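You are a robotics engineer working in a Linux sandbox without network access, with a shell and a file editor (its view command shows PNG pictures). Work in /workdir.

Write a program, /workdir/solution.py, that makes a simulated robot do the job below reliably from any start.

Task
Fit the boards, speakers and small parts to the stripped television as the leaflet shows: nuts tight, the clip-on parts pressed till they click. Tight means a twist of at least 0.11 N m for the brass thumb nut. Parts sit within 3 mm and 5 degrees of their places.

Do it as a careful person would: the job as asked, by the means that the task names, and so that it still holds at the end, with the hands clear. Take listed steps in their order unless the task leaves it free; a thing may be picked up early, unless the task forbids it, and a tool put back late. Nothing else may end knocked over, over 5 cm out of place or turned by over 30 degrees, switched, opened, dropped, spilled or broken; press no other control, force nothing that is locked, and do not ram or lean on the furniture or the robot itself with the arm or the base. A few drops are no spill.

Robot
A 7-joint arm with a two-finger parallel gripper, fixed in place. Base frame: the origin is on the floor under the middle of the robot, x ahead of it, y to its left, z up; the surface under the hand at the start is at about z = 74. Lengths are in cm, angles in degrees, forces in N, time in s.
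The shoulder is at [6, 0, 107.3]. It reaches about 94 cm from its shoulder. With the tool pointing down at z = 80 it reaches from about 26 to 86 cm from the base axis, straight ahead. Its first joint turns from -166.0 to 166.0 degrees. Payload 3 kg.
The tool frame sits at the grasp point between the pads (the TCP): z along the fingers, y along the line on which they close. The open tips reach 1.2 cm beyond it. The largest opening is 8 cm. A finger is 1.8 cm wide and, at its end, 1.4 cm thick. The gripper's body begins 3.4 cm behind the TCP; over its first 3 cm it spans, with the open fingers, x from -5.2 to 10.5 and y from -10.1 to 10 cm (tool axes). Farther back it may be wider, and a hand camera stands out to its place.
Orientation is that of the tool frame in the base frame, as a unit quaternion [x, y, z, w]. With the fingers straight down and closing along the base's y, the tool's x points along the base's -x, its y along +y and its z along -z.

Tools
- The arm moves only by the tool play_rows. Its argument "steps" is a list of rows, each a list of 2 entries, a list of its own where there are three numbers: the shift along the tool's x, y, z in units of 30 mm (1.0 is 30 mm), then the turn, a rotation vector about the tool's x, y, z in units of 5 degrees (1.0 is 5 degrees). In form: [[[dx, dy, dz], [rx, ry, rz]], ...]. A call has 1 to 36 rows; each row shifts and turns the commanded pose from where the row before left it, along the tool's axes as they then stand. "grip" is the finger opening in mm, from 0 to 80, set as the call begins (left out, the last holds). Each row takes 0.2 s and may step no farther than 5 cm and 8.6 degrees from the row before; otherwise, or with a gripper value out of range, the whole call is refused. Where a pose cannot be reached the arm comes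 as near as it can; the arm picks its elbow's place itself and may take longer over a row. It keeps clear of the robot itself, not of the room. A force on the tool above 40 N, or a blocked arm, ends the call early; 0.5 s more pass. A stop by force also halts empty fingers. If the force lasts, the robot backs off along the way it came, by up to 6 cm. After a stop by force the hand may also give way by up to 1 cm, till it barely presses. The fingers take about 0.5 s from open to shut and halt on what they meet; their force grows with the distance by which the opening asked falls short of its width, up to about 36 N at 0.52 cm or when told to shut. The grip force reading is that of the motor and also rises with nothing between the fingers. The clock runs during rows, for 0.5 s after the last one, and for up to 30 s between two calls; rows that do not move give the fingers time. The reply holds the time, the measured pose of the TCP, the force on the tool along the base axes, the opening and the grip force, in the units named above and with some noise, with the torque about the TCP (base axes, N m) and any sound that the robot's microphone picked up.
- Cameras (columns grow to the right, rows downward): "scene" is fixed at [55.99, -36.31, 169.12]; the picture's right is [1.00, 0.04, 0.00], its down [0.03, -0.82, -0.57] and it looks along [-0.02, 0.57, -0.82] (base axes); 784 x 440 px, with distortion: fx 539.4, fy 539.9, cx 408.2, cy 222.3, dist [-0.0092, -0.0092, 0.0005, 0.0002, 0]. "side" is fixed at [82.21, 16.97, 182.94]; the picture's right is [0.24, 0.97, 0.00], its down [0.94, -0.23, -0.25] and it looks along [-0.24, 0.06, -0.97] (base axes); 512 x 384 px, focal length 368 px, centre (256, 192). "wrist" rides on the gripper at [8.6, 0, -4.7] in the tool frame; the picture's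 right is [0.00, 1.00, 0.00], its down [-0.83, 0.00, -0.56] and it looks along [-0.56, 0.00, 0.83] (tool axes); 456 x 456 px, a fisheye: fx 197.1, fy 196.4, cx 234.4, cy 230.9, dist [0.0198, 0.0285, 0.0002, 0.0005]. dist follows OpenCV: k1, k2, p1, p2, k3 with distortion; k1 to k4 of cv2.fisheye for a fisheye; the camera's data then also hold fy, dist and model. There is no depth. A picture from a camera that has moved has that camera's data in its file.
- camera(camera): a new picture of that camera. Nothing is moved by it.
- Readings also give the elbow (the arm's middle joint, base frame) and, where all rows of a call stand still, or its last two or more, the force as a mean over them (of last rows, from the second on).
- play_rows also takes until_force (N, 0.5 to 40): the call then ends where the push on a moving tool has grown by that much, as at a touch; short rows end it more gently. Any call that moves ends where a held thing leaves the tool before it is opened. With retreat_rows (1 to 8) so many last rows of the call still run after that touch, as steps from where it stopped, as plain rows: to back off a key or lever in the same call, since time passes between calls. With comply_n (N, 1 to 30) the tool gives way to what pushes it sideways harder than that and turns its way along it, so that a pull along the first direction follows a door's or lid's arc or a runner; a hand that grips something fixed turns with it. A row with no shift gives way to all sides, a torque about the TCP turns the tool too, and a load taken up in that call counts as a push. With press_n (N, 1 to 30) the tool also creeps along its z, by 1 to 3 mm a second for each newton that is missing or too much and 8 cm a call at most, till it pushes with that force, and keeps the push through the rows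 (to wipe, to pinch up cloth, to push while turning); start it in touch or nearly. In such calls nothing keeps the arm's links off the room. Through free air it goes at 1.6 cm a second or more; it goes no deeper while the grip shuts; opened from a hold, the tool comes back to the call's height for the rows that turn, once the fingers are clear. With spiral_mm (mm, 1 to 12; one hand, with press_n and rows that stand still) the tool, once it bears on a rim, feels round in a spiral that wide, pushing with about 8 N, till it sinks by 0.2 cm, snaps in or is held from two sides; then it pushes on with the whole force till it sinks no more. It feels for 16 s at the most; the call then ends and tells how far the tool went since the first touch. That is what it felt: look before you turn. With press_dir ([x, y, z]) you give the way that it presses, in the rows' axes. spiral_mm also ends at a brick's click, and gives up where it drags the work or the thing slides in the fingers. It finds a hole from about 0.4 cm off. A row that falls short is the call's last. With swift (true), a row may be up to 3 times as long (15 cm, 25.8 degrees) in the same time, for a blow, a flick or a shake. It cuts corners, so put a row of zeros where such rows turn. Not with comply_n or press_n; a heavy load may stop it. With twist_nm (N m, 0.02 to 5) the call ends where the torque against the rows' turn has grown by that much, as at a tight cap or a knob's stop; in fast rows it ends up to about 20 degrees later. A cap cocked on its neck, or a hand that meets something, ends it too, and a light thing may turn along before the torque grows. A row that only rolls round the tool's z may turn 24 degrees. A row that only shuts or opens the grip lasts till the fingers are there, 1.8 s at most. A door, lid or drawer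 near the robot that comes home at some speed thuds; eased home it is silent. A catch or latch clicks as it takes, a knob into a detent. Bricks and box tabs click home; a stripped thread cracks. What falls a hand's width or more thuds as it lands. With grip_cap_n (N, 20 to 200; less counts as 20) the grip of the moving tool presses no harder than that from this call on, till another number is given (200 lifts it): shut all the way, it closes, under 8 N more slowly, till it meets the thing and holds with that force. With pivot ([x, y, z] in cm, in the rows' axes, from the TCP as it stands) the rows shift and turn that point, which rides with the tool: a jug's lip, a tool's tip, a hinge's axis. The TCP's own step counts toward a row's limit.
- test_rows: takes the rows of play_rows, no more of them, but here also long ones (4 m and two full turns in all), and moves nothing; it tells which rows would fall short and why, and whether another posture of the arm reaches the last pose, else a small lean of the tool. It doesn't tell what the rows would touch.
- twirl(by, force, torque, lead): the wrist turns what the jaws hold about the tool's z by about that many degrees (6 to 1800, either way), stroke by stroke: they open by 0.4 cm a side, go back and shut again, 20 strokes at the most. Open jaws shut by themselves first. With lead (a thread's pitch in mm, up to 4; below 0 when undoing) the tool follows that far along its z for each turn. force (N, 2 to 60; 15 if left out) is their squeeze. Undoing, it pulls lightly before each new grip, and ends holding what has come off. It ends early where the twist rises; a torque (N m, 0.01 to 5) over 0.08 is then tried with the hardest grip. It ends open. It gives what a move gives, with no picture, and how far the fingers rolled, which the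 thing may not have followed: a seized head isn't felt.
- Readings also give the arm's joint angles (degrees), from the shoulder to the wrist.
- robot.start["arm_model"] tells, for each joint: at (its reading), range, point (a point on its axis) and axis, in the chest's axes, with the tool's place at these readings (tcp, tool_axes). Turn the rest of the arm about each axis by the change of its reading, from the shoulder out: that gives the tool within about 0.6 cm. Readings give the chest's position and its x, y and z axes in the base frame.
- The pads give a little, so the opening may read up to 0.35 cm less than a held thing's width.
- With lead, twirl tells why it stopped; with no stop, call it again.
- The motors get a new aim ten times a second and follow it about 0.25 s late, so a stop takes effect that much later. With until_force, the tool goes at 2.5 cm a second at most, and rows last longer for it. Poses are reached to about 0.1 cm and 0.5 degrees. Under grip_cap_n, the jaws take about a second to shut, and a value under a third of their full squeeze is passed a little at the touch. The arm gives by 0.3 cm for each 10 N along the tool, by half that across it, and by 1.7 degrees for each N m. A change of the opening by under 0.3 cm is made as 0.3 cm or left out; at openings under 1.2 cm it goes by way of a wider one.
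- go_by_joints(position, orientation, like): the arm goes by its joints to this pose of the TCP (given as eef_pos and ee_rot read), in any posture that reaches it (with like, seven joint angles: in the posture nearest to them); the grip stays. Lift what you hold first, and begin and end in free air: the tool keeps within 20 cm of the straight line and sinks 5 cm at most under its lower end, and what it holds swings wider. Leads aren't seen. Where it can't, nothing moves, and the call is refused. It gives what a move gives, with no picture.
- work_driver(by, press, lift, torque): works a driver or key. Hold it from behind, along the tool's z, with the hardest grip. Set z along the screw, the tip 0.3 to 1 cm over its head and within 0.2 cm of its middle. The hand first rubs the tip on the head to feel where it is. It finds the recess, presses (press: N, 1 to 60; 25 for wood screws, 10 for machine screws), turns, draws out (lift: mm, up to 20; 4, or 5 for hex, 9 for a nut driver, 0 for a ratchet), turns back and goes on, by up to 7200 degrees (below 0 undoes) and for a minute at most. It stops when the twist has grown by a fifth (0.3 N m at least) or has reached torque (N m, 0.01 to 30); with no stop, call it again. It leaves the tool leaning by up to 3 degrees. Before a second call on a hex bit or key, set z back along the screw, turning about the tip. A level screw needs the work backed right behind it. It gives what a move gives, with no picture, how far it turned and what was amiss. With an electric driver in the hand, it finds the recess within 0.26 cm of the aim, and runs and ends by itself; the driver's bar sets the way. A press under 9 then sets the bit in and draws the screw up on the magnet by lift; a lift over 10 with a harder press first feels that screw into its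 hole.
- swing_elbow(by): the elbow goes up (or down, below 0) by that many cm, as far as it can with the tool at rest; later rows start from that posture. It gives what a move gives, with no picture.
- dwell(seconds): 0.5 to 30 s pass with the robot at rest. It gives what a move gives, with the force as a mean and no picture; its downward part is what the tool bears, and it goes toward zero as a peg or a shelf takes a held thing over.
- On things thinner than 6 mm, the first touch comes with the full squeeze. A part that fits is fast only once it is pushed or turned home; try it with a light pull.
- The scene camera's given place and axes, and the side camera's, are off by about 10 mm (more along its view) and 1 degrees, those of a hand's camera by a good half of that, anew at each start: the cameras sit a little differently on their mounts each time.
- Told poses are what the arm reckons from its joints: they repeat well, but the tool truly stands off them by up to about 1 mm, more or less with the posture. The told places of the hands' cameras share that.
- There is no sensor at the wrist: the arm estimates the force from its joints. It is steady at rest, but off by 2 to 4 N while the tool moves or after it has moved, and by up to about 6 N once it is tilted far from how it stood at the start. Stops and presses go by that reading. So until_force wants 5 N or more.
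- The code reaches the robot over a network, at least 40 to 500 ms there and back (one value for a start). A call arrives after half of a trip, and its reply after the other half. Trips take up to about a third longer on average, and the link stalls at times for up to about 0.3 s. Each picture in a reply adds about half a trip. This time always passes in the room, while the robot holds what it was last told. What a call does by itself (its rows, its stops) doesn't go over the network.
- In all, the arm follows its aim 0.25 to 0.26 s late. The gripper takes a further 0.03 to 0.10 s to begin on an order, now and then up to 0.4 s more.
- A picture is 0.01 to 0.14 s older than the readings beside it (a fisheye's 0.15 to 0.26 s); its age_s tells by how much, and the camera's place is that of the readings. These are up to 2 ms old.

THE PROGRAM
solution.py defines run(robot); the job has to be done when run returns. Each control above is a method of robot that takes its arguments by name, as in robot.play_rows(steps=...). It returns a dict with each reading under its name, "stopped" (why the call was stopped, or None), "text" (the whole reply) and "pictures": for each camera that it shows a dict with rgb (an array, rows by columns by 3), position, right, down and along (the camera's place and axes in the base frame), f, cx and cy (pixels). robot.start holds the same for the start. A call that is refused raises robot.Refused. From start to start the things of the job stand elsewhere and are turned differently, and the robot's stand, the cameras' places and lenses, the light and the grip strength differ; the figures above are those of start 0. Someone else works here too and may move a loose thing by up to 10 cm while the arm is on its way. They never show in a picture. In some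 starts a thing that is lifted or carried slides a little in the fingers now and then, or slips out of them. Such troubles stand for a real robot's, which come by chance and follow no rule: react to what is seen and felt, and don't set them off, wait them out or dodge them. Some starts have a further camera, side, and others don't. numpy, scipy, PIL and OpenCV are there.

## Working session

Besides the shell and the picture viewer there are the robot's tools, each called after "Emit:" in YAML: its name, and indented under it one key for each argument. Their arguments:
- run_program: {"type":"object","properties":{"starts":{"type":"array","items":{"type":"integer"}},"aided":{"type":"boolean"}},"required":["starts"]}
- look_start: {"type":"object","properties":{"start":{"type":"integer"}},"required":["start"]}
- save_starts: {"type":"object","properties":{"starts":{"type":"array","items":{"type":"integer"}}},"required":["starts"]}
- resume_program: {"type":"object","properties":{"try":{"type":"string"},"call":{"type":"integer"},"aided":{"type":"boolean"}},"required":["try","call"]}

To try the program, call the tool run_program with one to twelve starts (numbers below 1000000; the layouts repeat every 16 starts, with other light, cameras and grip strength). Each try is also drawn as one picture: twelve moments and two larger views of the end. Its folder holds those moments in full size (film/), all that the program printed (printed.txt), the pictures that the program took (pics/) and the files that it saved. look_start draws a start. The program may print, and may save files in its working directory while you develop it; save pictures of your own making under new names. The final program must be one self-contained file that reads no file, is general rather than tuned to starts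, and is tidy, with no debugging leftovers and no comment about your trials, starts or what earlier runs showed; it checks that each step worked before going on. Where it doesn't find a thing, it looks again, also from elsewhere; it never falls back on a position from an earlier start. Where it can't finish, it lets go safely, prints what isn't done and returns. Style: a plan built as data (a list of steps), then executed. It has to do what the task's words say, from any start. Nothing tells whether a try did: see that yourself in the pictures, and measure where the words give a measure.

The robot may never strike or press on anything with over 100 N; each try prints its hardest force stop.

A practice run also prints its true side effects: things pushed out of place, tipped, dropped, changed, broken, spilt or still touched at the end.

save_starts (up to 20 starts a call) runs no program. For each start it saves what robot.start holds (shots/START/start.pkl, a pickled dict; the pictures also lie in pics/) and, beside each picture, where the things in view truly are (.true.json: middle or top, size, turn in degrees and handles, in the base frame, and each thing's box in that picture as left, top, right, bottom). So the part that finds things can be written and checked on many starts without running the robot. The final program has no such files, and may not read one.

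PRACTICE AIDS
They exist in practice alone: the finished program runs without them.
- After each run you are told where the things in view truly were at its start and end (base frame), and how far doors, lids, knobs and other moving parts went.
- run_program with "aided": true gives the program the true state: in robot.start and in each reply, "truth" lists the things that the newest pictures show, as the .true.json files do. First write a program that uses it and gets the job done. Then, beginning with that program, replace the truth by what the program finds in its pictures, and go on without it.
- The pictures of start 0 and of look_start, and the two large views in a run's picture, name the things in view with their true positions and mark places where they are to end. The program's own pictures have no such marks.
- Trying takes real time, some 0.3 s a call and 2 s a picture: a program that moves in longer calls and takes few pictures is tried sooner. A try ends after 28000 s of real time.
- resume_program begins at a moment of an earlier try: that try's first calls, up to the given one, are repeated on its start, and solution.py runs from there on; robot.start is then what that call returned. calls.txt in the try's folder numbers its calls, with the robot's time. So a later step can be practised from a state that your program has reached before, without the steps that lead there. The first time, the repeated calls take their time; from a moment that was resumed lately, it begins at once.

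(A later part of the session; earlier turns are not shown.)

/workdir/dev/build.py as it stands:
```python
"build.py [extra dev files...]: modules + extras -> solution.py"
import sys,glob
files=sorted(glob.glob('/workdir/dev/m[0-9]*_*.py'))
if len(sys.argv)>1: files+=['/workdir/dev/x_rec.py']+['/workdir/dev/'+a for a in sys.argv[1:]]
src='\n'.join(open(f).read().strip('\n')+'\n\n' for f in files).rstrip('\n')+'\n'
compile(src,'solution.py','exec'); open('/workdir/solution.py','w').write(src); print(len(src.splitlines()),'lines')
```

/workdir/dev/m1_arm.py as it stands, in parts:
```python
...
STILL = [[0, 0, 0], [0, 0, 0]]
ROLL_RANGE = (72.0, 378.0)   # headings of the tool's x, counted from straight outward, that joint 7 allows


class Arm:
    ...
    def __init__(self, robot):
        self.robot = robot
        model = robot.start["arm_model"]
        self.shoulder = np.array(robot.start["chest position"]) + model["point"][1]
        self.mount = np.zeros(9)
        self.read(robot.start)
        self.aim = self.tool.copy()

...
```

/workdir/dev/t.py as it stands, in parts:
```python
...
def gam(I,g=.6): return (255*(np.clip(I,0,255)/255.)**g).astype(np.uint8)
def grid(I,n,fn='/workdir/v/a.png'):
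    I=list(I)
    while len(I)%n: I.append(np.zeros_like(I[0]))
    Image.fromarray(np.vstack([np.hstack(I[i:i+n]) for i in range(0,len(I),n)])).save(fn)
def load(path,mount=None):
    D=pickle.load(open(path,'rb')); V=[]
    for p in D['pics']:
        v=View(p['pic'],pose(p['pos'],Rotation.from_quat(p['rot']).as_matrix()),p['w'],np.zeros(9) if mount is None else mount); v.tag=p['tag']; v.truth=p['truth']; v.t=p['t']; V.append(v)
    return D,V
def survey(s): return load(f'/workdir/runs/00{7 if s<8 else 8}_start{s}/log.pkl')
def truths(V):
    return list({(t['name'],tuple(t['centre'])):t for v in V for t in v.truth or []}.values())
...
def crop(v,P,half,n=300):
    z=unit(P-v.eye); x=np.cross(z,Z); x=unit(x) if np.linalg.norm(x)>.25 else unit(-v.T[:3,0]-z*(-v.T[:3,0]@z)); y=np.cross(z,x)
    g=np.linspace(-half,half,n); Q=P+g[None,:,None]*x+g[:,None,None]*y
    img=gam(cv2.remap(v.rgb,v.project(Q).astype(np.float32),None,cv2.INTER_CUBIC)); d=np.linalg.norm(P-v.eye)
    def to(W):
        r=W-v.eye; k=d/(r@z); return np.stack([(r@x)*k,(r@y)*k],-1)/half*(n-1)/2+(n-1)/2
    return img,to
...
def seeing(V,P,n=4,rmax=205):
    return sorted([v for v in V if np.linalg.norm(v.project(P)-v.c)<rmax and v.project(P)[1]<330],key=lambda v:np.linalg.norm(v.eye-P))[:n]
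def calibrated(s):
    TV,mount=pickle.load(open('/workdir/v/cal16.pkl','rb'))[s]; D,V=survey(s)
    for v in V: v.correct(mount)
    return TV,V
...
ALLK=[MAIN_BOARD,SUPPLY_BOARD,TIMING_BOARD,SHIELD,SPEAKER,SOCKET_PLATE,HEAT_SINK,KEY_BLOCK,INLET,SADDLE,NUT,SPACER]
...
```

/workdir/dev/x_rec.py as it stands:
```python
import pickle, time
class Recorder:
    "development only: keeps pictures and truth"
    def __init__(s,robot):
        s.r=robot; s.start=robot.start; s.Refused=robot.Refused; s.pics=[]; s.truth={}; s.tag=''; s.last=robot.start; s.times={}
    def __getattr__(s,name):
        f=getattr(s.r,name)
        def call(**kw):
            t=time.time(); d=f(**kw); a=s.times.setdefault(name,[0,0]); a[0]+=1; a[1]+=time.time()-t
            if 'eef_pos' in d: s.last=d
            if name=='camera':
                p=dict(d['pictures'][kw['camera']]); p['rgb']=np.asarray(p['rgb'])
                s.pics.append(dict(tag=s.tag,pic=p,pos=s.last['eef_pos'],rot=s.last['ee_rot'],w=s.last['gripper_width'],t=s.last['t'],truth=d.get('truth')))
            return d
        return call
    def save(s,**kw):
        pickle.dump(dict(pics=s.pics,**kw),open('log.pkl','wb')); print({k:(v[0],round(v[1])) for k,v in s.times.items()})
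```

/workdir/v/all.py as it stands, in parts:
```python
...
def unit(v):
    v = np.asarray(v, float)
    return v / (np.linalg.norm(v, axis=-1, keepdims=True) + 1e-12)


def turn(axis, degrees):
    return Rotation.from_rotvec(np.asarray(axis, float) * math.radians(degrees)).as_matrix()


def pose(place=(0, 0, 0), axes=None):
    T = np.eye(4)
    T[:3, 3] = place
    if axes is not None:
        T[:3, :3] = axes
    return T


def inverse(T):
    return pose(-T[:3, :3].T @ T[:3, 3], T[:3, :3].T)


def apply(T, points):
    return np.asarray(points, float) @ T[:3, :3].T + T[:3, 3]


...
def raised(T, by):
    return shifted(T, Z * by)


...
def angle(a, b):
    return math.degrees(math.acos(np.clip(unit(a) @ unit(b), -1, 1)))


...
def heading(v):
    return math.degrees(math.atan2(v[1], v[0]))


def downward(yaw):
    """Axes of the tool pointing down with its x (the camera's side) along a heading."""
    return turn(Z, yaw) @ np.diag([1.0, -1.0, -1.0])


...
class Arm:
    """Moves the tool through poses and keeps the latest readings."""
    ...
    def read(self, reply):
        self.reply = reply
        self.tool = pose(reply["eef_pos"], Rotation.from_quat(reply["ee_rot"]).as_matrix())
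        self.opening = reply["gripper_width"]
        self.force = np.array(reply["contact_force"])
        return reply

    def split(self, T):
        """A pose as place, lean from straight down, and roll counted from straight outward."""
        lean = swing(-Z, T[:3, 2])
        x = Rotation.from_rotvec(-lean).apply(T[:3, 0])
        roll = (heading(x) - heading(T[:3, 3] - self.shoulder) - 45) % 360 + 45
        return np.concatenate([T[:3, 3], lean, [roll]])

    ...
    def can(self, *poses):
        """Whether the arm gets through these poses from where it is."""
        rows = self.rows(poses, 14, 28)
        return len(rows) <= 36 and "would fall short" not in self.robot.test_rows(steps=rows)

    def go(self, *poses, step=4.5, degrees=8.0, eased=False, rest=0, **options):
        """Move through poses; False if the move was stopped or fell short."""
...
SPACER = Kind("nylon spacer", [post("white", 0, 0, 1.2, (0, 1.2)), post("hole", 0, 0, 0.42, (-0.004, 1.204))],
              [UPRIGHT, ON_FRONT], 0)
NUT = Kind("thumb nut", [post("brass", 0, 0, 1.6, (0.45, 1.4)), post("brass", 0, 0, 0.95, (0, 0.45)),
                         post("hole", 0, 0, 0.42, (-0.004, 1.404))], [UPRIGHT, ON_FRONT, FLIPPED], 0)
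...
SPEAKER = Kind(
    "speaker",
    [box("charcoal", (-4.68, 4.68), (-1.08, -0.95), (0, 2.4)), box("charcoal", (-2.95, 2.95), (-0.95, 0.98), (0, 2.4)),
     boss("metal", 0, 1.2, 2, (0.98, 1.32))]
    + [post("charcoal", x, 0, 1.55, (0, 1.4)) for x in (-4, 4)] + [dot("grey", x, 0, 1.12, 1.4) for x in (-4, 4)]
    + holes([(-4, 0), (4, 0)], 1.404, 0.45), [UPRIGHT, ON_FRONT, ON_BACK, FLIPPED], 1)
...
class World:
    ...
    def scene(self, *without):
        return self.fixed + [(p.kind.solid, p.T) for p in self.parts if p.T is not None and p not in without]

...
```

View /workdir/start0/pics/000_scene.png

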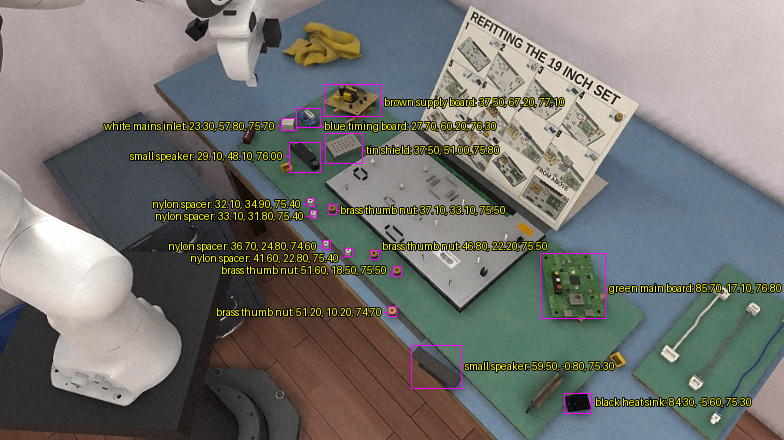

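```bash
cd /workdir; export OMP_NUM_THREADS=1 OPENBLAS_NUM_THREADS=1; cat > /tmp/a.py <<'E'
exec(open('/workdir/dev/t.py').read())
F=pickle.load(open('v/found16.pkl','rb')); C=pickle.load(open('v/cal16.pkl','rb'))
K={k.name:k for k in ALLK}
for s in range(16):
    TV=C[s][0]; sh=np.array([6,0,107.3]); txt=''
    for n,T in F[s]:
        c=apply(T,K[n].solid.centre); L=inverse(TV)@T; u=apply(inverse(TV),c); r=np.linalg.norm((c-sh)[:2]); t=angle(T[:3,2],Z)
        up=np.abs(T[2,:3]).argmax(); tt=math.degrees(math.acos(abs(T[2,up])))
        flag='U' if up==2 and T[2,2]>0 else 'F' if up==2 else 'xy'[up]
        if K[n] in(SPACER,NUT) and flag=='U' and r<75: continue
        txt+=f' {n.split()[-1 if "board" not in n else 0][:4]}:{flag}{"" if tt<8 else int(tt)}({u[0]:.0f},{u[1]:.0f})r{r:.0f}'
    print(s,TV[:2,3].round(0),round(heading(TV[:3,0])),txt)
E
python /tmp/a.py; ls runs; ls v | head -50
```

```text
0 [58. 34.] -45  main:U(31,7)r81 supp:U8(-38,8)r74 timi:U(-40,-3)r64 shie:U(-27,-3)r60 spea:U(-31,-11)r54 spea:y(26,-24)r54 plat:U(42,-12)r73 sink:U(46,-10)r78 bloc:U(-45,-17)r55 inle:F(-41,-8)r61 sadd:y(-31,-16)r49 sadd:y(46,1)r86 spac:y(-19,-18)r44
1 [60.  3.] -90  main:U(37,13)r75 supp:U(-40,6)r74 timi:U(-40,-3)r67 shie:U(-26,5)r66 spea:U(-31,-7)r58 spea:U14(35,-21)r46 plat:U(41,-12)r57 sink:U(35,-4)r59 bloc:U19(-34,-21)r49 inle:y(-29,-14)r52 sadd:y(24,8)r66 sadd:y16(-41,9)r77 spac:y(11,-16)r39 spac:y(13,-21)r34 spac:y(-15,-22)r37
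2 [51. 41.] -45  main:U(42,6)r81 supp:U(-35,10)r78 timi:U(-40,-3)r69 shie:U(-29,-4)r63 spea:U(-31,-11)r58 spea:y(29,-23)r50 plat:U(42,-13)r66 sink:U10(26,8)r75 bloc:U(-35,-16)r55 inle:y(-37,-9)r63 sadd:U19(45,-15)r66 sadd:y9(-45,-14)r63
3 [51. 41.] -45  main:U8(43,9)r83 supp:U(-29,9)r75 timi:U9(-40,-3)r69 shie:U(-30,-2)r65 spea:U8(30,-10)r61 spea:U(-31,-11)r58 plat:U9(42,-13)r65 sink:U(28,-19)r52 bloc:U(-32,-17)r53 inle:y12(-39,-11)r62 sadd:y10(35,-5)r68 sadd:y(-23,-15)r51 spac:y(-9,-21)r40 spac:y(4,-22)r40
4 [51. 48.] -45  main:U(40,13)r88 supp:U(-34,7)r81 timi:U11(-40,-3)r76 shie:U(-30,-4)r70 spea:U(-43,-13)r70 spea:U16(27,-22)r51 plat:U13(42,-12)r67 sink:U(31,-6)r66 bloc:F11(-38,-22)r60 inle:F(-39,-8)r71 sadd:y(-31,-19)r58 sadd:y11(25,-4)r67 nut:y9(16,-21)r47 spac:y(-10,-21)r47 spac:y(-1,-22)r44
5 [51. 41.] -45  main:U(44,5)r81 supp:U(-43,9)r80 timi:U(-40,-3)r69 shie:U(-28,2)r68 spea:U11(-30,-11)r57 spea:y8(33,-20)r55 plat:U(42,-12)r67 sink:U17(26,-0)r67 bloc:U(-34,-17)r54 inle:F(-38,-7)r65 sadd:y8(24,10)r76 sadd:y(-27,-21)r46 spac:y(-17,-23)r41 spac:y8(30,18)r85
6 [51. 48.] -45  main:U(34,15)r87 supp:U(-35,7)r81 timi:U(-40,-3)r76 shie:U(-32,-2)r72 spea:U(-30,-11)r64 spea:y(35,-18)r58 plat:U8(41,-11)r67 sink:F13(37,-6)r70 bloc:U14(-30,-21)r55 inle:y14(-42,-8)r73 sadd:y17(45,-21)r62 sadd:y(-36,-21)r59 spac:y(9,-17)r50
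7 [44. 41.] -45  main:U10(36,13)r77 supp:U13(-29,8)r71 timi:U(-40,-3)r68 shie:U(-43,7)r78 spea:U(-31,-6)r60 spea:U(29,-19)r45 plat:U12(42,-12)r59 sink:U11(26,1)r62 bloc:F(-46,-17)r62 inle:y(-40,1)r72 sadd:y(49,-12)r64 sadd:y16(-33,-17)r53 spac:y(3,-23)r33 spac:y(-5,-22)r35 spac:y(-11,-23)r36
8 [48. 31.] -45  main:U8(38,6)r73 supp:U(-43,10)r70 timi:U(-40,-3)r58 shie:U(-29,-0)r55 spea:U(-31,-11)r47 spea:y12(34,-23)r50 plat:U15(42,-12)r63 sink:U(35,-14)r57 bloc:U(-35,-16)r45 inle:y(-41,-8)r54 sadd:U(-31,-21)r37 sadd:y(49,-11)r69 nut:y(-7,-23)r28 spac:y(3,-21)r32 spac:y10(-11,-18)r33 spac:y8(19,-22)r39 spac:y(-21,-21)r33
9 [48. 38.] -45  main:U9(36,13)r79 supp:U(-40,7)r73 timi:U(-40,-3)r64 shie:U(-30,-4)r59 spea:U(-30,-11)r53 spea:U(46,1)r75 plat:U(42,-12)r62 sink:U12(34,-2)r65 bloc:U17(-42,-21)r53 inle:y(-29,3)r64 sadd:y14(35,-17)r54 sadd:y13(-34,-16)r51
10 [44. 34.] -45  main:U(41,4)r70 supp:U(-36,9)r69 timi:U(-40,-3)r60 shie:U(-31,-4)r55 spea:U(-31,-11)r49 spea:U(36,-14)r54 plat:U(41,-12)r59 sink:U10(26,-21)r42 bloc:U(-41,-19)r50 inle:y(-44,-12)r56 sadd:y(25,-1)r57 sadd:U(-26,-23)r37 nut:y(-3,-24)r27 spac:y8(-21,-23)r33
11 [60.  3.] -90  main:U(35,10)r71 supp:U9(-30,9)r72 timi:U(-40,-3)r67 shie:U8(-30,-4)r60 spea:U(-31,-11)r55 spea:U(28,-20)r42 plat:U(42,-12)r57 sink:U11(25,6)r64 bloc:U(-39,-15)r58 inle:y(-40,4)r72 sadd:y(-24,-20)r44 sadd:y(48,-3)r68 spac:y(-11,-16)r41 spac:y(-17,-23)r37 spac:y10(-14,-22)r36
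12 [51. 34.] -45  main:U(33,9)r77 supp:U(-36,10)r72 timi:U(-40,-3)r62 shie:U(-29,-4)r57 spea:U(49,-9)r74 spea:U(-31,-11)r51 plat:U15(42,-12)r66 sink:U(24,-19)r49 bloc:U(-45,-17)r54 inle:y(-39,-12)r54 sadd:U8(47,-20)r65 sadd:y9(-47,4)r72 spac:y(15,-22)r41 spac:y(-11,-22)r34
13 [55. 31.] -45  main:U(41,5)r81 supp:U14(-35,7)r67 timi:U(-40,-3)r60 shie:U(-29,-3)r55 spea:U(-27,-12)r46 spea:U(36,-19)r61 plat:U(42,-10)r71 sink:U13(26,-2)r66 bloc:U(-24,12)r69 inle:y(-40,-8)r56 sadd:y(23,10)r75 sadd:y8(-45,-20)r48 nut:y(13,-22)r43 spac:y(-1,-19)r39 spac:y(4,-21)r39
14 [55. 45.] -45  main:U(44,4)r84 supp:U8(-35,7)r80 timi:U11(-40,-3)r73 shie:U(-30,-3)r68 spea:U(-31,-11)r62 spea:U8(33,-11)r65 plat:U15(42,-12)r70 sink:U15(24,-13)r59 bloc:y13(-47,-20)r64 inle:y9(-43,7)r83 sadd:y(-31,-18)r56 sadd:U11(-58,10)r94 nut:y(-16,-24)r44 spac:y(2,-20)r46 spac:y(-6,-22)r44 spac:y(-18,-22)r47
15 [47. 31.] -45  main:U(31,15)r76 supp:U(-44,8)r69 timi:U(-40,-3)r58 shie:U(-28,4)r59 spea:U(-30,-11)r46 spea:U(29,-14)r52 plat:U(42,-12)r63 sink:U9(46,-11)r67 bloc:U(-35,-17)r43 inle:y(-44,-12)r53 sadd:F(-40,-17)r47 sadd:U16(48,-19)r65 nut:y(-11,-23)r28 spac:y(9,-22)r33
002_start1
003_start0
004_start0
005_start0
006_start0
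007_start0
007_start1
007_start2
007_start3
007_start4
007_start5
007_start6
007_start7
008_start10
008_start11
008_start12
008_start13
008_start14
008_start15
008_start8
008_start9
009_start0
010_start0
a.png
all.py
b.png
cal16.pkl
found16.pkl
g0.png
g1.png
g2.png
g3.png
leaf16.pkl
parts0.pkl
poses0.pkl
truth.txt
tv.pkl
tv2.pkl
```

```bash
cd /workdir; export OMP_NUM_THREADS=1 OPENBLAS_NUM_THREADS=1; cat > /tmp/a.py <<'E'
exec(open('/workdir/dev/t.py').read())
C=pickle.load(open('v/cal16.pkl','rb'))
names=set()
for s in range(16):
    D,V=survey(s); tr=truths(V); TV=C[s][0]; txt=''
    for t in tr:
        names.add(t['name'])
        if t['tilt']>3:
            u=apply(inverse(TV),t['centre']); r=np.linalg.norm(np.array(t['centre'][:2])-(6,0))
            txt+=f" {t['name'].split()[-1 if 'board' not in t['name'] else 1][:5]}:{t['tilt']}({u[0]:.0f},{u[1]:.0f})r{r:.0f}"
    print(s,len(tr),txt)
print(names)
E
python /tmp/a.py; tail -30 runs/010_start0/printed.txt; ls runs/010_start0
```

```text
0 16  sink:13(47,-10)r78 suppl:9(-38,9)r74 speak:90(26,-24)r54 inlet:90(-41,-8)r60
1 16  main:11(36,12)r74 suppl:9(-40,7)r75 speak:13(35,-21)r46 inlet:90(-29,-13)r52
2 16  main:8(42,7)r81 speak:90(29,-23)r49 inlet:90(-37,-9)r63
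3 16  main:4(43,9)r84 suppl:6(-29,10)r75 inlet:90(-39,-11)r62
4 16  space:90(-1,-22)r44 space:90(-10,-21)r46 main:9(40,12)r87 nut:90(16,-22)r46 speak:30(27,-22)r51 inlet:90(-39,-9)r71
5 16  space:90(-17,-23)r41 main:5(43,5)r81 suppl:8(-43,9)r80 inlet:90(-38,-7)r65
6 16  main:8(33,15)r86 inlet:90(-42,-8)r73
7 16  space:90(3,-23)r33 main:10(35,13)r77 suppl:7(-29,8)r71 inlet:90(-40,1)r71
8 16  space:90(3,-21)r31 main:8(38,6)r73 nut:90(-7,-23)r28 nut:180(-1,-23)r28 suppl:8(-43,9)r70 speak:90(34,-23)r50 inlet:90(-41,-8)r55
9 16  main:10(36,13)r79 suppl:8(-40,7)r73 inlet:90(-29,3)r64
10 16  main:8(41,4)r70 nut:180(-3,-24)r27 sink:20(26,-21)r42 inlet:90(-43,-12)r56
11 16  suppl:6(-30,9)r71 inlet:90(-40,4)r72
12 16  inlet:90(-39,-12)r54
13 16  main:8(41,5)r82 nut:90(13,-22)r43 inlet:90(-40,-8)r56
14 18  space:90(-6,-22)r44 main:8(43,4)r84 nut:90(-16,-23)r45 inlet:90(-44,7)r83 block:90(-47,-20)r64 saddl:90(-32,-18)r56
15 16  main:9(31,15)r76 sink:12(47,-10)r68 inlet:90(-44,-12)r53
{'brown supply board', 'small speaker', 'red key block', 'blue timing board', 'white mains inlet', 'brass thumb nut', 'black heat sink', 'yellow cable saddle', 'nylon spacer', 'green main board', 'tin shield'}
xup0 h 1.21 f [-0.4 -1.   4.1] arm [-0.4  0.4 -0.1] [80. 50.  8. 94. -9. 37. 48.]
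xup15 h 1.41 f [-3.2 -3.8  6.7] arm [ 0.2 -2.8  0.5] [75. 55. 13. 81. -2. 56. 40.]
xup30 h 1.48 f [-0.3  0.   4.4] arm [ 3.3 -5.3  1.8] [72. 66. 16. 63.  3. 77. 36.]
xup40 h 1.49 f [-0.2 -2.   5.1] arm [1.5 0.9 1.9] [74. 82. 18. 34.  5. 99. 36.]
xup50 no reach
xup60 no reach
xup70 no reach
xup80 no reach
xdown15 h 1.42 f [ 1.2 -0.8  5.7] arm [ 3.   0.4 -1. ] [ 89.  47.  -2. 102. -23.  22.  64.]
xdown22 h 1.46 f [ 0.1 -0.6  7.9] arm [ 0.5 -1.5 -0.1] [ 97.  47. -10. 104. -31.  16.  74.]
xdown28 h 1.52 f [ 0.2 -0.9  4.9] arm [ 1.8 -2.8 -0.2] [104.  48. -19. 105. -37.  11.  84.]
xdown35 h 1.53 f [-1.3  0.3  5.8] arm [ 3.7 -1.6 -2.3] [113.  51. -29. 106. -45.   7.  98.]
xdown42 h 2.74 f [ 0.5 -1.6  4. ] arm [ 8.6  2.5 -6.3] [129.  58. -44. 110. -31.  -0.  94.]
xdown50 h 4.21 f [0.3 1.3 4.2] arm [ 2.8 -1.1 -6.4] [  39.   71.   61.  109. -132.   73.  118.]
side12 h 1.74 f [ 1.7 -1.8  5.4] arm [ 0.9  1.7 -1.3] [ 44.  84.  71.  80. -83.  84.  77.]
side25 h 2.26 f [ 0.9 -2.1  6.8] arm [ 0.9  2.5 -2.1] [ 55.  82.  67.  68. -80.  96.  74.]
side35 h 2.56 f [-0.2 -2.7  7.7] arm [ 1.8 -0.2  0.9] [ 65.  83.  63.  55. -80. 105.  70.]
side-25 h 2.27 f [ 0.5 -2.1  6.5] arm [-0.3 -4.8 -0.8] [ 26.  82.  65.  99. -79.  40.  73.]
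side-35 h 2.60 f [ 0.6 -1.5  6.7] arm [-1.   1.   0.3] [ 24.  84.  62. 102. -76.  28.  69.]
calls.txt
film
film.png
pics
printed.txt
solution.py
```

```bash
cd /workdir; cat > dev/e8.py <<'E'
def run(robot):
    R=Recorder(robot); A=Arm(R)
    TV=pose((58.25,34.41,76.42),turn(Z,-45)); P=apply(TV,(-55,-14,-2.42))
    A.go(pose(P+Z*22,downward(0)),grip=28)
    def touch(tag,ax,h,yaw=0):
        T=pose(P+Z*h,downward(yaw)@ax)
        if not A.can(raised(T,3),T,raised(T,-h+1)): print(tag,'no reach'); return
        A.go(raised(T,3),T,rest=3); f0=A.force; m0=np.array(A.reply['moment']); s0=A.reply['stopped']
        A.go(raised(T,-h),step=.2,until_force=7); z=A.tool[2,3]-74; f=A.force-f0
        A.go(raised(A.aim,-.25),step=.1,rest=3); f=A.force-f0; m=np.array(A.reply['moment'])-m0
        arm=np.cross(f,m)/(f@f)*100
        print(tag,s0,'h %.2f'%z,'f',f.round(1),'arm',(arm@T[:3,:3]).round(1),np.round(A.reply['joint angles']),A.reply['elbow'])
        A.go(raised(T,3))
    for th in (30,45,52,58,64,70,78): touch(f'xup{th}',turn(Y,th),3+th/20)
    A.go(pose(P+Z*22,downward(0))); print(np.round(A.reply['joint angles']))
    r=A.read(R.swing_elbow(by=20)); print(r['text']); A.aim=A.tool.copy()
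    for k,(yaw,th) in enumerate(((180,35),(270,0))):
        A.go(pose((45,25,125),downward(180)),grip=80)
        A.go(pose((54,-8,124),downward(yaw)@(turn(X,-55) if k==0 else turn(Y,55))),rest=6); print(A.tool.round(2)); R.camera(camera='scene')
    R.save()
E
python dev/build.py e8.py
```

```text
887 lines
```

Emit:
run_program:
  starts: [0]
  aided: true

```text
start 0: the program ran to its end; ended at 95 s after 44 calls; force stops 0; side effects: none; picture: runs/011_start0/film.png
truly, at the start (base frame, cm): nylon spacer middle [36.7, 24.8, 74.6], turned 81.0 degrees; nylon spacer middle [33.1, 31.8, 75.4], turned -127.0 degrees; nylon spacer middle [41.6, 22.8, 75.4], turned -68.0 degrees; nylon spacer middle [32.1, 34.9, 75.4], turned 172.0 degrees; green main board middle [85.7, 17.1, 76.8], turned -87.0 degrees; blue timing board middle [27.7, 60.2, 76.3], turned -45.0 degrees; brass thumb nut middle [37.1, 33.1, 75.5], turned -71.0 degrees; brass thumb nut middle [46.8, 22.2, 75.5], turned 22.0 degrees; brass thumb nut middle [51.2, 10.2, 74.7], turned 68.0 degrees; brass thumb nut middle [51.6, 18.5, 75.5], turned 4.0 degrees; black heat sink middle [84.3, -5.6, 75.3], turned 11.0 degrees; brown supply board middle [37.5, 67.2, 77.1], turned -32.0 degrees; tin shield middle [37.5, 51.0, 75.8], turned 32.0 degrees; small speaker middle [29.1, 48.1, 76.0], turned -45.0 degrees; small speaker middle [59.5, -0.8, 75.3], turned 144.0 degrees; white mains inlet middle [23.3, 57.8, 75.7], turned 179.0 degrees
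truly, at the end (base frame, cm): nylon spacer middle [36.7, 24.8, 74.6], turned 81.0 degrees; green main board middle [85.7, 17.1, 76.8], turned -87.0 degrees; blue timing board middle [27.7, 60.2, 76.3], turned -45.0 degrees; brass thumb nut middle [46.8, 22.2, 75.5], turned 22.0 degrees; brass thumb nut middle [51.2, 10.2, 74.7], turned 68.0 degrees; brass thumb nut middle [51.6, 18.5, 75.5], turned 4.0 degrees; black heat sink middle [84.3, -5.6, 75.3], turned 11.0 degrees; brown supply board middle [37.5, 67.2, 77.1], turned -32.0 degrees; tin shield middle [37.5, 51.0, 75.8], turned 32.0 degrees; small speaker middle [29.1, 48.1, 76.0], turned -45.0 degrees; small speaker middle [59.5, -0.8, 75.3], turned 144.0 degrees; white mains inlet middle [23.3, 57.8, 75.7], turned 179.0 degrees; red key block middle [14.6, 53.8, 75.7], turned 83.0 degrees; yellow cable saddle middle [25.2, 44.4, 75.4], turned 28.0 degrees; yellow cable saddle middle [92.3, 2.5, 74.6], turned -63.0 degrees; black socket plate middle [79.0, -3.7, 76.5], turned -45.0 degrees
xup30 None h 1.50 f [-1.1 -1.6  6. ] arm [-1.5  3.6  0.5] [ 92.  46.  -0. 101. -45.  45. -52.] [4.89, 28.4, 123.51]
xup45 None h 1.51 f [ 0.6 -3.1  7.3] arm [-0.2  0.9  0.4] [ 99.  49.  -3.  96. -54.  56. -43.] [1.79, 28.99, 121.69]
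xup52 None h 1.46 f [ 0.6 -4.   6.3] arm [-0.3  1.1  0.8] [102.  52.  -4.  94. -58.  62. -40.] [0.47, 29.41, 120.39]
xup58 None h 2.00 f [ 0.7 -1.9  5.2] arm [-2.2 -2.5 -7. ] [103.  53.  -4.  92. -60.  67. -38.] [-0.31, 29.5, 119.7]
xup64 None h 2.71 f [-0.6  0.7  6.6] arm [-1.5  3.4 -3.2] [105.  55.  -4.  90. -63.  73. -37.] [-1.19, 29.7, 118.79]
xup70 None h 3.33 f [ 0.  -1.4  5. ] arm [-1.7  1.5 -3.4] [106.  57.  -4.  88. -65.  78. -36.] [-2.11, 29.8, 117.8]
xup78 None h 4.14 f [ 1.3 -1.6  5.5] arm [-0.5  2.4 -7.4] [109.  60.  -6.  85. -67.  85. -35.] [-3.41, 30.02, 116.1]
[ 69.  22.  19. 107. -10.  52. -87.]
t: 78.4
eef_pos: [9.36, 63.36, 95.99]
ee_rot: [1.0, -0.001, 0.002, -0.003]
contact_force: [0.7, -0.1, 0.7]
moment: [-0.08, 0.01, -0.14]
gripper_width: 2.76
finger_force: 0.0
joint angles: [69.3, 22.5, 19.4, 106.5, -9.5, 52.2, -86.9]
elbow: [10.3, 19.0, 133.5]
out of reach, approached as far as the arm can: row 1
chest position: [0.01, -0.0, 107.31]
chest axes: [[1.0, 0.0, 0.0], [0.0, 1.0, 0.0], [0.0, 0.0, 1.0]]
[[ -1.     0.    -0.    54.22]
 [ -0.     0.58   0.82  -7.7 ]
 [  0.     0.82  -0.58 124.37]
 [  0.     0.     0.     1.  ]]
[[  0.    -1.     0.    54.18]
 [ -0.57  -0.    -0.82  -7.69]
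 [  0.82   0.    -0.57 124.42]
 [  0.     0.     0.     1.  ]]
{'play_rows': (34, 84), 'test_rows': (7, 3), 'swing_elbow': (1, 1), 'camera': (2, 3)}
```

```bash
cd /workdir; ls runs/011_start0/pics; python -c "
import cv2,glob,numpy as np
I=[cv2.imread(f) for f in sorted(glob.glob('runs/011_start0/pics/*scene.png'))][-2:]
cv2.imwrite('v/a.png',np.hstack([cv2.resize(i[60:440,200:600],None,fx=2,fy=2,interpolation=cv2.INTER_CUBIC) for i in I]))"
```

```text
000_scene.json
000_scene.png
000_side.json
000_side.png
000_wrist.json
000_wrist.png
055_scene.json
055_scene.png
059_scene.json
059_scene.png
```

View /workdir/v/a.png

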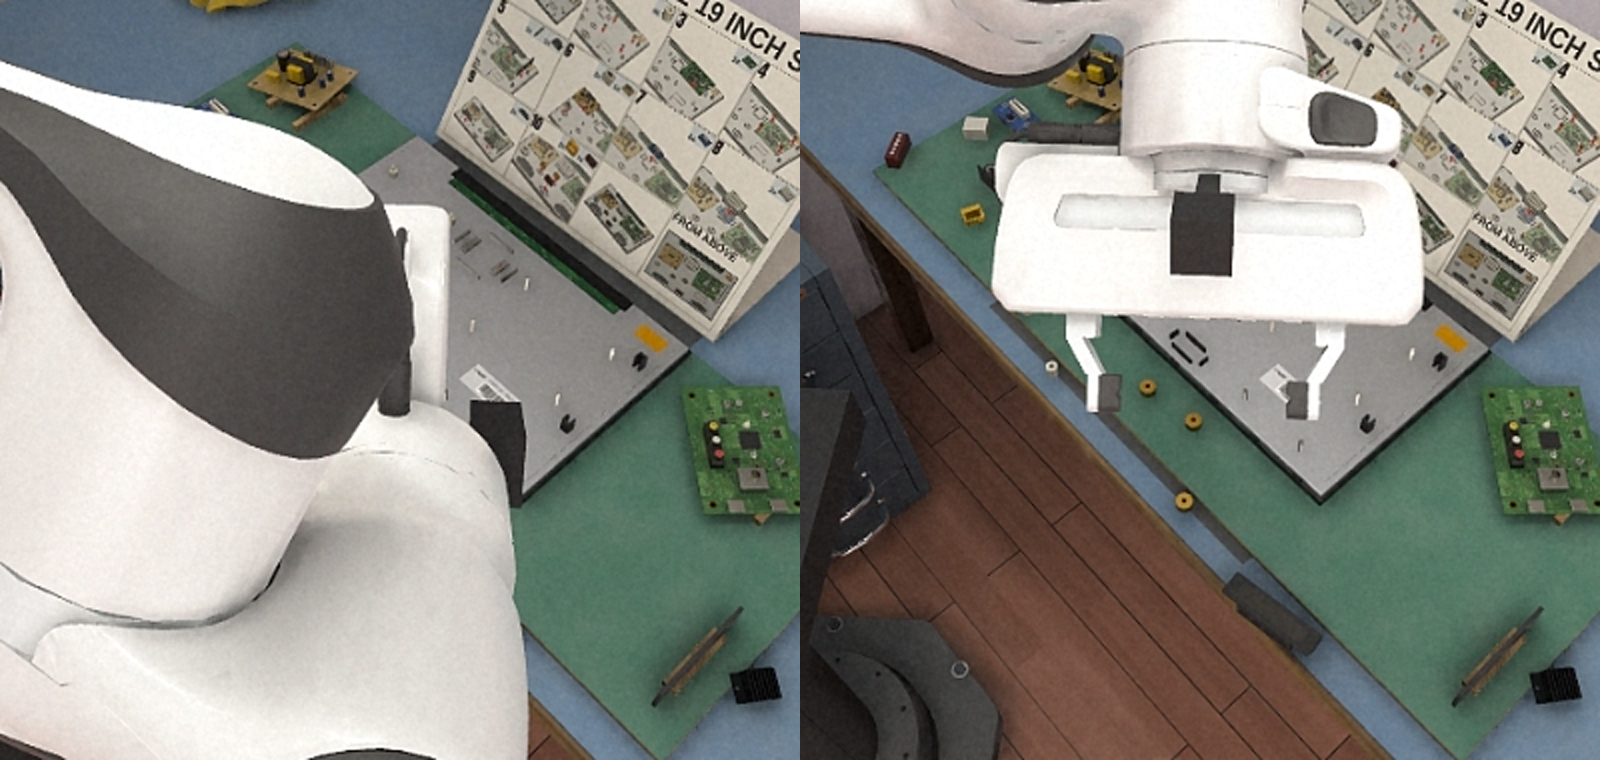

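```bash
cd /workdir; export OMP_NUM_THREADS=1 OPENBLAS_NUM_THREADS=1; cat > /tmp/a.py <<'E'
exec(open('/workdir/dev/t.py').read())
F=pickle.load(open('v/found16.pkl','rb')); I=[]
for s in (0,2,4,5,6,8):
    TV,V=calibrated(s)
    for n,T in F[s]:
        if n=='speaker' and angle(T[:3,2],Z)>15:
            c=apply(T,SPEAKER.solid.centre)
            for v in seeing(V,c,2): I.append(gam(crop(v,c,7,300)[0],.7))
grid(I,4)
E
python /tmp/a.py
```

```text
(no output)
```

View /workdir/v/a.png

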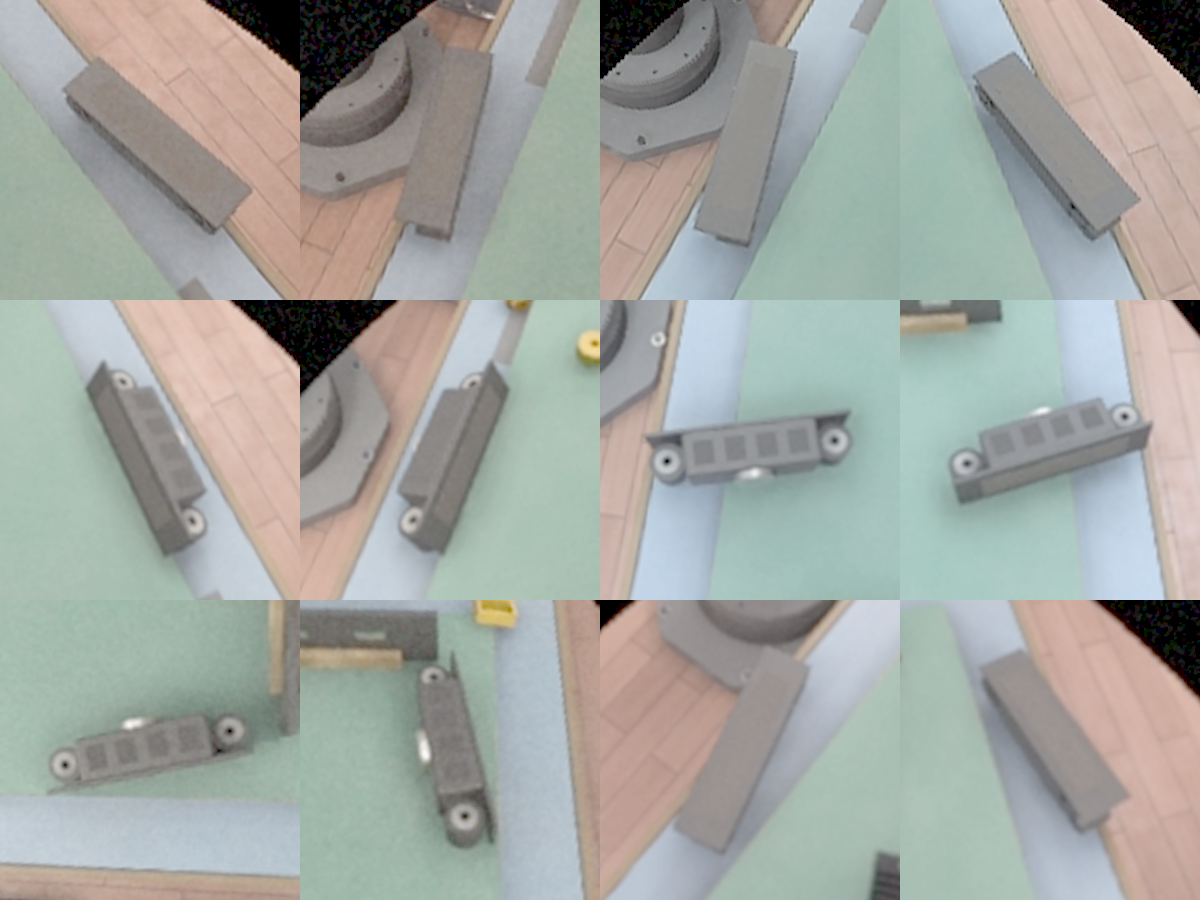

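```bash
cd /workdir; python -c "
import cv2,glob,numpy as np
I=[cv2.resize(cv2.imread(f'shots/{s}/pics/000_scene.png'),(480,270),interpolation=cv2.INTER_AREA) for s in range(16)]
cv2.imwrite('v/a.png',np.vstack([np.hstack(I[i:i+4]) for i in range(0,16,4)]))"
```

```text
(no output)
```

View /workdir/v/a.png

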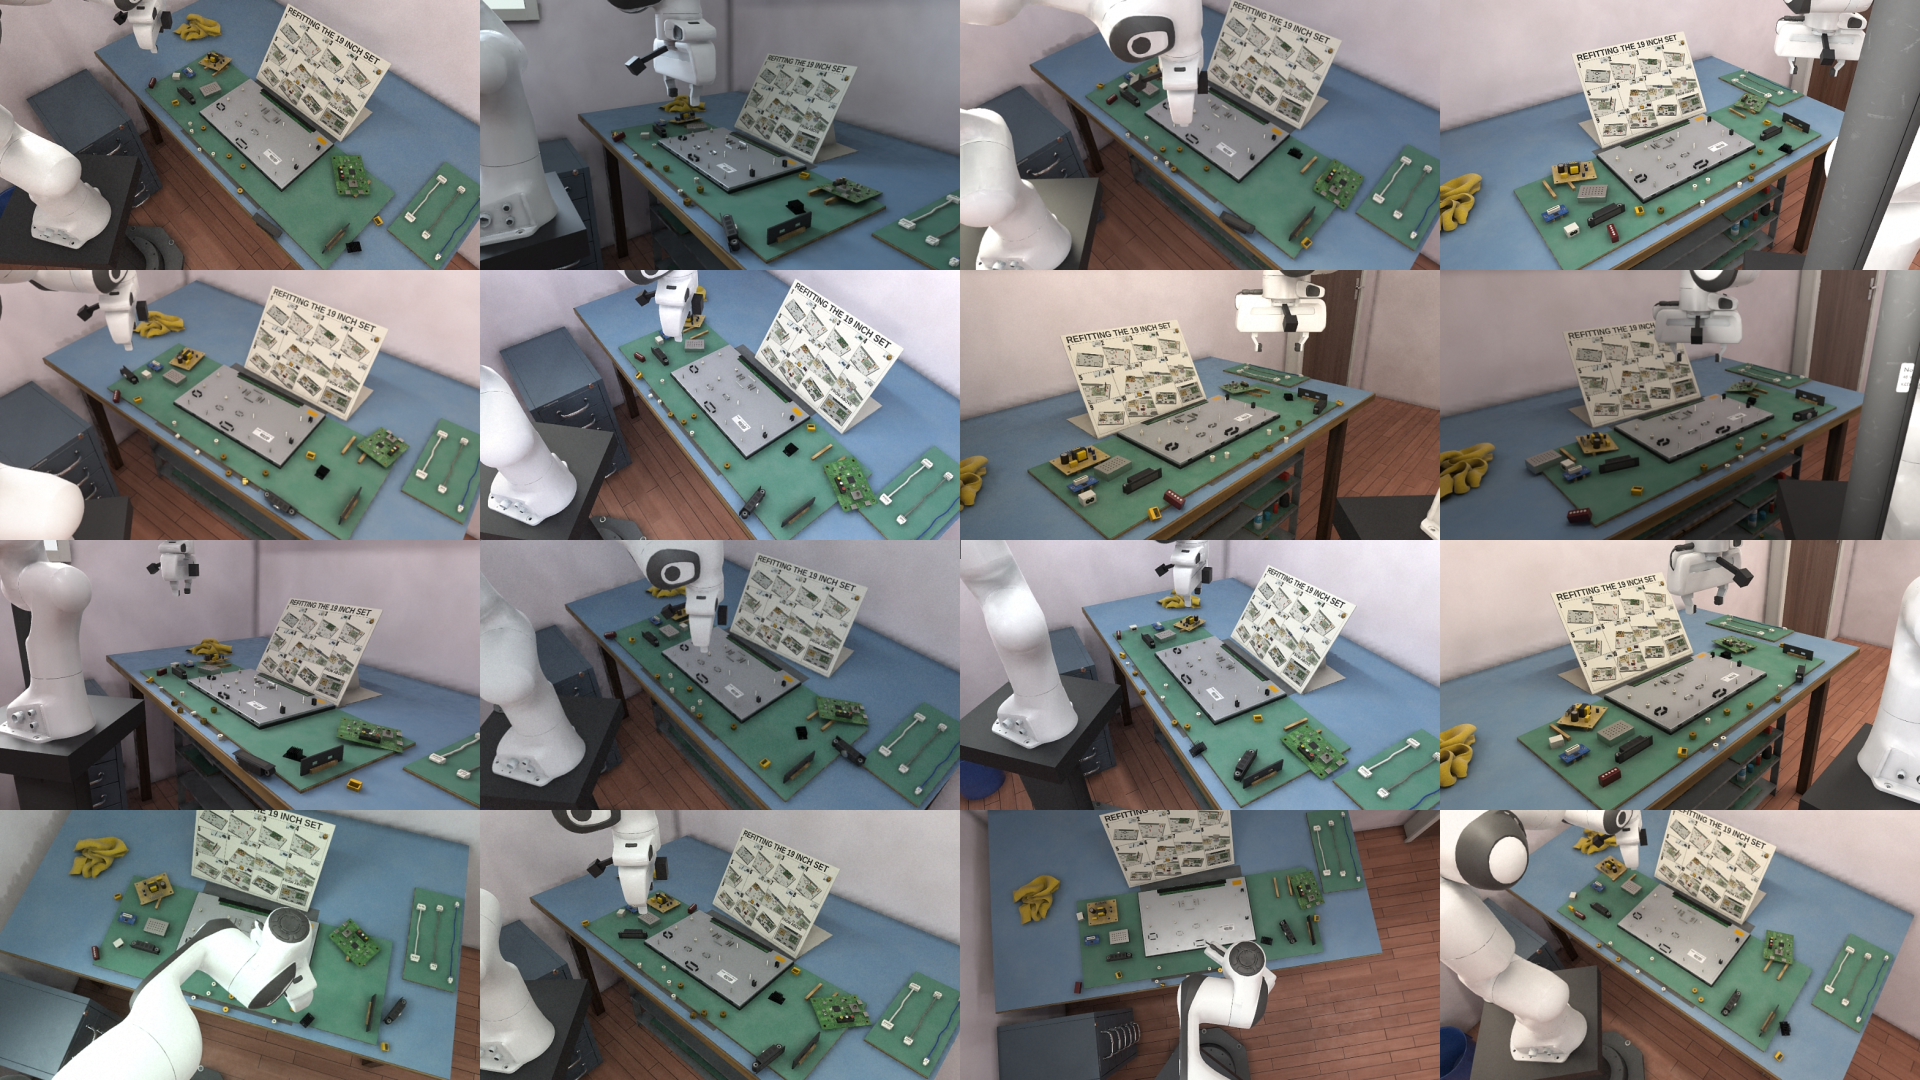

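```bash
cd /workdir; export OMP_NUM_THREADS=1 OPENBLAS_NUM_THREADS=1; python - <<'E'
s=open('dev/m1_arm.py').read()
s=s.replace('''ROLL_RANGE = (72.0, 378.0)   # headings of the tool's x, counted from straight outward, that joint 7 allows

''','''CAMERA = np.array([8.6, 0, -4.7])   # in the tool's frame


class Linkage:
    """The arm's joints, to tell beforehand which poses it takes with its elbow up."""

    def __init__(self, start):
        model, chest = start["arm_model"], np.array(start["chest position"])
        self.readings, self.limits = np.radians(model["at"]), np.radians(model["range"])
        self.points, self.axes = np.array(model["point"]) + chest, unit(model["axis"])
        self.tool = pose(model["tcp"] + chest, np.array(model["tool_axes"]).T)
        self.shoulder = self.points[1]

    def forward(self, joints):
        """The tool's pose, and a point on each joint's axis and its direction."""
        spins = Rotation.from_rotvec(self.axes * (joints - self.readings)[:, None]).as_matrix()
        T, points, axes = np.eye(4), np.empty((7, 3)), np.empty((7, 3))
        for k, (point, spin) in enumerate(zip(self.points, spins)):
            points[k], axes[k] = apply(T, point), T[:3, :3] @ self.axes[k]
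            T = T @ pose(point - spin @ point, spin)
        return T @ self.tool, points, axes

    def solve(self, T):
        """Joint angles in degrees for a pose, or None."""
        outward = heading(T[:3, 3] - 15 * T[:3, 2] - self.shoulder)
        roll = (heading(T[:3, 0] * 2 + np.cross(T[:3, 1], -Z)) - outward - 45) % 360 + 45
        joints = np.radians([outward, 45, 0, 90, 0, 45, 180 - roll])
        for _ in range(25):
            now, points, axes = self.forward(joints)
            spin = cv2.Rodrigues(T[:3, :3] @ now[:3, :3].T)[0].ravel()
            miss = np.concatenate([(T[:3, 3] - now[:3, 3]) / 30, spin, [-joints[2]]])
            if abs(miss).max() < 0.002:
                return np.degrees(joints)
            J = np.vstack([np.cross(axes, now[:3, 3] - points).T / 30, axes.T, np.eye(7)[2]])
            change = np.linalg.solve(J.T @ J + 1e-4 * np.eye(7), J.T @ miss)
            joints = np.clip(joints + change / max(1, 2 * abs(change).max()), *self.limits.T)
        return None

    def strain(self, T):
        """0 for an easy pose, more toward the ends of the joints' ranges, infinite out of reach."""
        joints = self.solve(T) if np.linalg.norm(T[:3, 3] - 21 * T[:3, 2] - self.shoulder) < 83 else None
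        if joints is None:
            return math.inf
        spare = np.minimum(joints - np.degrees(self.limits[:, 0]), np.degrees(self.limits[:, 1]) - joints)
        near_end = np.maximum(1 - spare / (20, 8, 20, 30, 20, 25, 30), 0).max()
        bent_wrist = abs(math.sin(math.radians(joints[4]))) * max(1 - abs(joints[5]) / 50, 0)
        return math.inf if spare[6] < 8 or abs(joints[4]) > 95 else near_end + 2 * bent_wrist

''')
s=s.replace('''        model = robot.start["arm_model"]
        self.shoulder = np.array(robot.start["chest position"]) + model["point"][1]
''','''        self.linkage = Linkage(robot.start)
        self.shoulder = self.linkage.shoulder
''')
open('dev/m1_arm.py','w').write(s)
E
cat > /tmp/a.py <<'E'
exec(open('/workdir/dev/t.py').read())
st=pickle.load(open('shots/0/start.pkl','rb')); L=Linkage(st)
t=time.time()
for r in (24,27,30,35,45,60,70,75,78,80,81,82):
    T=pose((6+r,0,76),downward(180)); q=L.solve(T); print(r,None if q is None else q.round(0),round(L.strain(T),2))
print((time.time()-t)/24)
for lean in (15,25,35,45):
    print(lean,[ (r,round(L.strain(pose((6+r,0,77),turn(Y,-lean)@downward(180))),2)) for r in range(82,92)])
for roll in range(0,360,15): print(roll,round(L.strain(pose((66,0,76),downward(roll))),2),end='; ')
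TV=pose((58.25,34.41,76.42),turn(Z,-45)); P=apply(TV,(-55,-14,-2.42))
print(); print(L.solve(pose(P+Z*1.5,downward(0)@turn(Y,52))),L.strain(pose(P+Z*1.5,downward(0)@turn(Y,52))))
for r in (35,45,55,65):
    print(r,[round(L.strain(pose((6+r,0,76),downward(a)@turn(Y,50))),2) for a in range(0,360,30)],[round(L.strain(pose((6+r,0,76),downward(a)@turn(Y,-33))),2) for a in range(0,360,30)])
E
python /tmp/a.py
```

```text
24 None inf
27 None inf
30 [ -0.  15.  -0. 170.  -0.  -5.   0.] 0.86
35 [  0.  18.   0. 162.   0.   1.  -0.] 0.59
45 [  0.  24.   0. 144.   0.  11.  -0.] 0.01
60 [  0.  38.   0. 114.   0.  27.   0.] 0.0
70 [ 0. 52.  0. 88.  0. 41.  0.] 0.0
75 [ 0. 61.  0. 70.  0. 49.  0.] 0.0
78 [-0. 69.  0. 54.  0. 57.  0.] 0.0
80 [-0. 84.  0. 27.  0. 69.  0.] 0.3
81 None inf
82 None inf
0.0017685691515604656
15 [(82, np.float64(0.0)), (83, np.float64(0.0)), (84, np.float64(0.0)), (85, inf), (86, inf), (87, inf), (88, inf), (89, inf), (90, inf), (91, inf)]
25 [(82, np.float64(0.0)), (83, np.float64(0.0)), (84, np.float64(0.0)), (85, np.float64(0.0)), (86, np.float64(0.0)), (87, np.float64(0.13)), (88, inf), (89, inf), (90, inf), (91, inf)]
35 [(82, np.float64(0.0)), (83, np.float64(0.0)), (84, np.float64(0.0)), (85, np.float64(0.0)), (86, np.float64(0.0)), (87, np.float64(0.0)), (88, np.float64(0.0)), (89, inf), (90, inf), (91, inf)]
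45 [(82, np.float64(0.08)), (83, np.float64(0.0)), (84, np.float64(0.0)), (85, np.float64(0.0)), (86, np.float64(0.0)), (87, np.float64(0.0)), (88, np.float64(0.0)), (89, np.float64(0.0)), (90, inf), (91, inf)]
0 0.03; 15 0.53; 30 inf; 45 inf; 60 inf; 75 0.53; 90 0.03; 105 0.0; 120 0.0; 135 0.0; 150 0.0; 165 0.0; 180 0.0; 195 0.0; 210 0.0; 225 0.0; 240 0.0; 255 0.0; 270 0.0; 285 0.0; 300 0.0; 315 0.0; 330 0.0; 345 0.0; 
[ 98.49   51.516   0.     93.781 -60.204  63.901 -38.825] 0.0
35 [inf, inf, inf, np.float64(0.07), np.float64(0.0), np.float64(0.0), np.float64(0.0), np.float64(0.0), np.float64(0.0), np.float64(0.07), inf, inf] [np.float64(0.03), np.float64(0.36), inf, inf, inf, inf, inf, inf, inf, np.float64(0.78), np.float64(0.3), np.float64(0.04)]
45 [inf, inf, inf, np.float64(0.0), np.float64(0.0), np.float64(0.0), np.float64(0.0), np.float64(0.0), np.float64(0.0), np.float64(0.0), inf, inf] [np.float64(0.03), np.float64(0.45), inf, inf, inf, inf, inf, inf, np.float64(0.84), np.float64(0.39), np.float64(0.03), np.float64(0.0)]
55 [inf, inf, np.float64(0.17), np.float64(0.0), np.float64(0.0), np.float64(0.0), np.float64(0.0), np.float64(0.0), np.float64(0.0), np.float64(0.0), np.float64(0.17), inf] [np.float64(0.03), np.float64(0.57), inf, inf, inf, inf, np.float64(0.9), inf, np.float64(0.81), np.float64(0.21), np.float64(0.0), np.float64(0.0)]
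65 [inf, inf, np.float64(0.19), np.float64(0.0), np.float64(0.0), inf, inf, inf, np.float64(0.0), np.float64(0.0), np.float64(0.19), inf] [np.float64(0.03), np.float64(0.72), inf, inf, inf, inf, np.float64(0.4), np.float64(1.43), np.float64(0.65), np.float64(0.0), np.float64(0.0), np.float64(0.0)]
```

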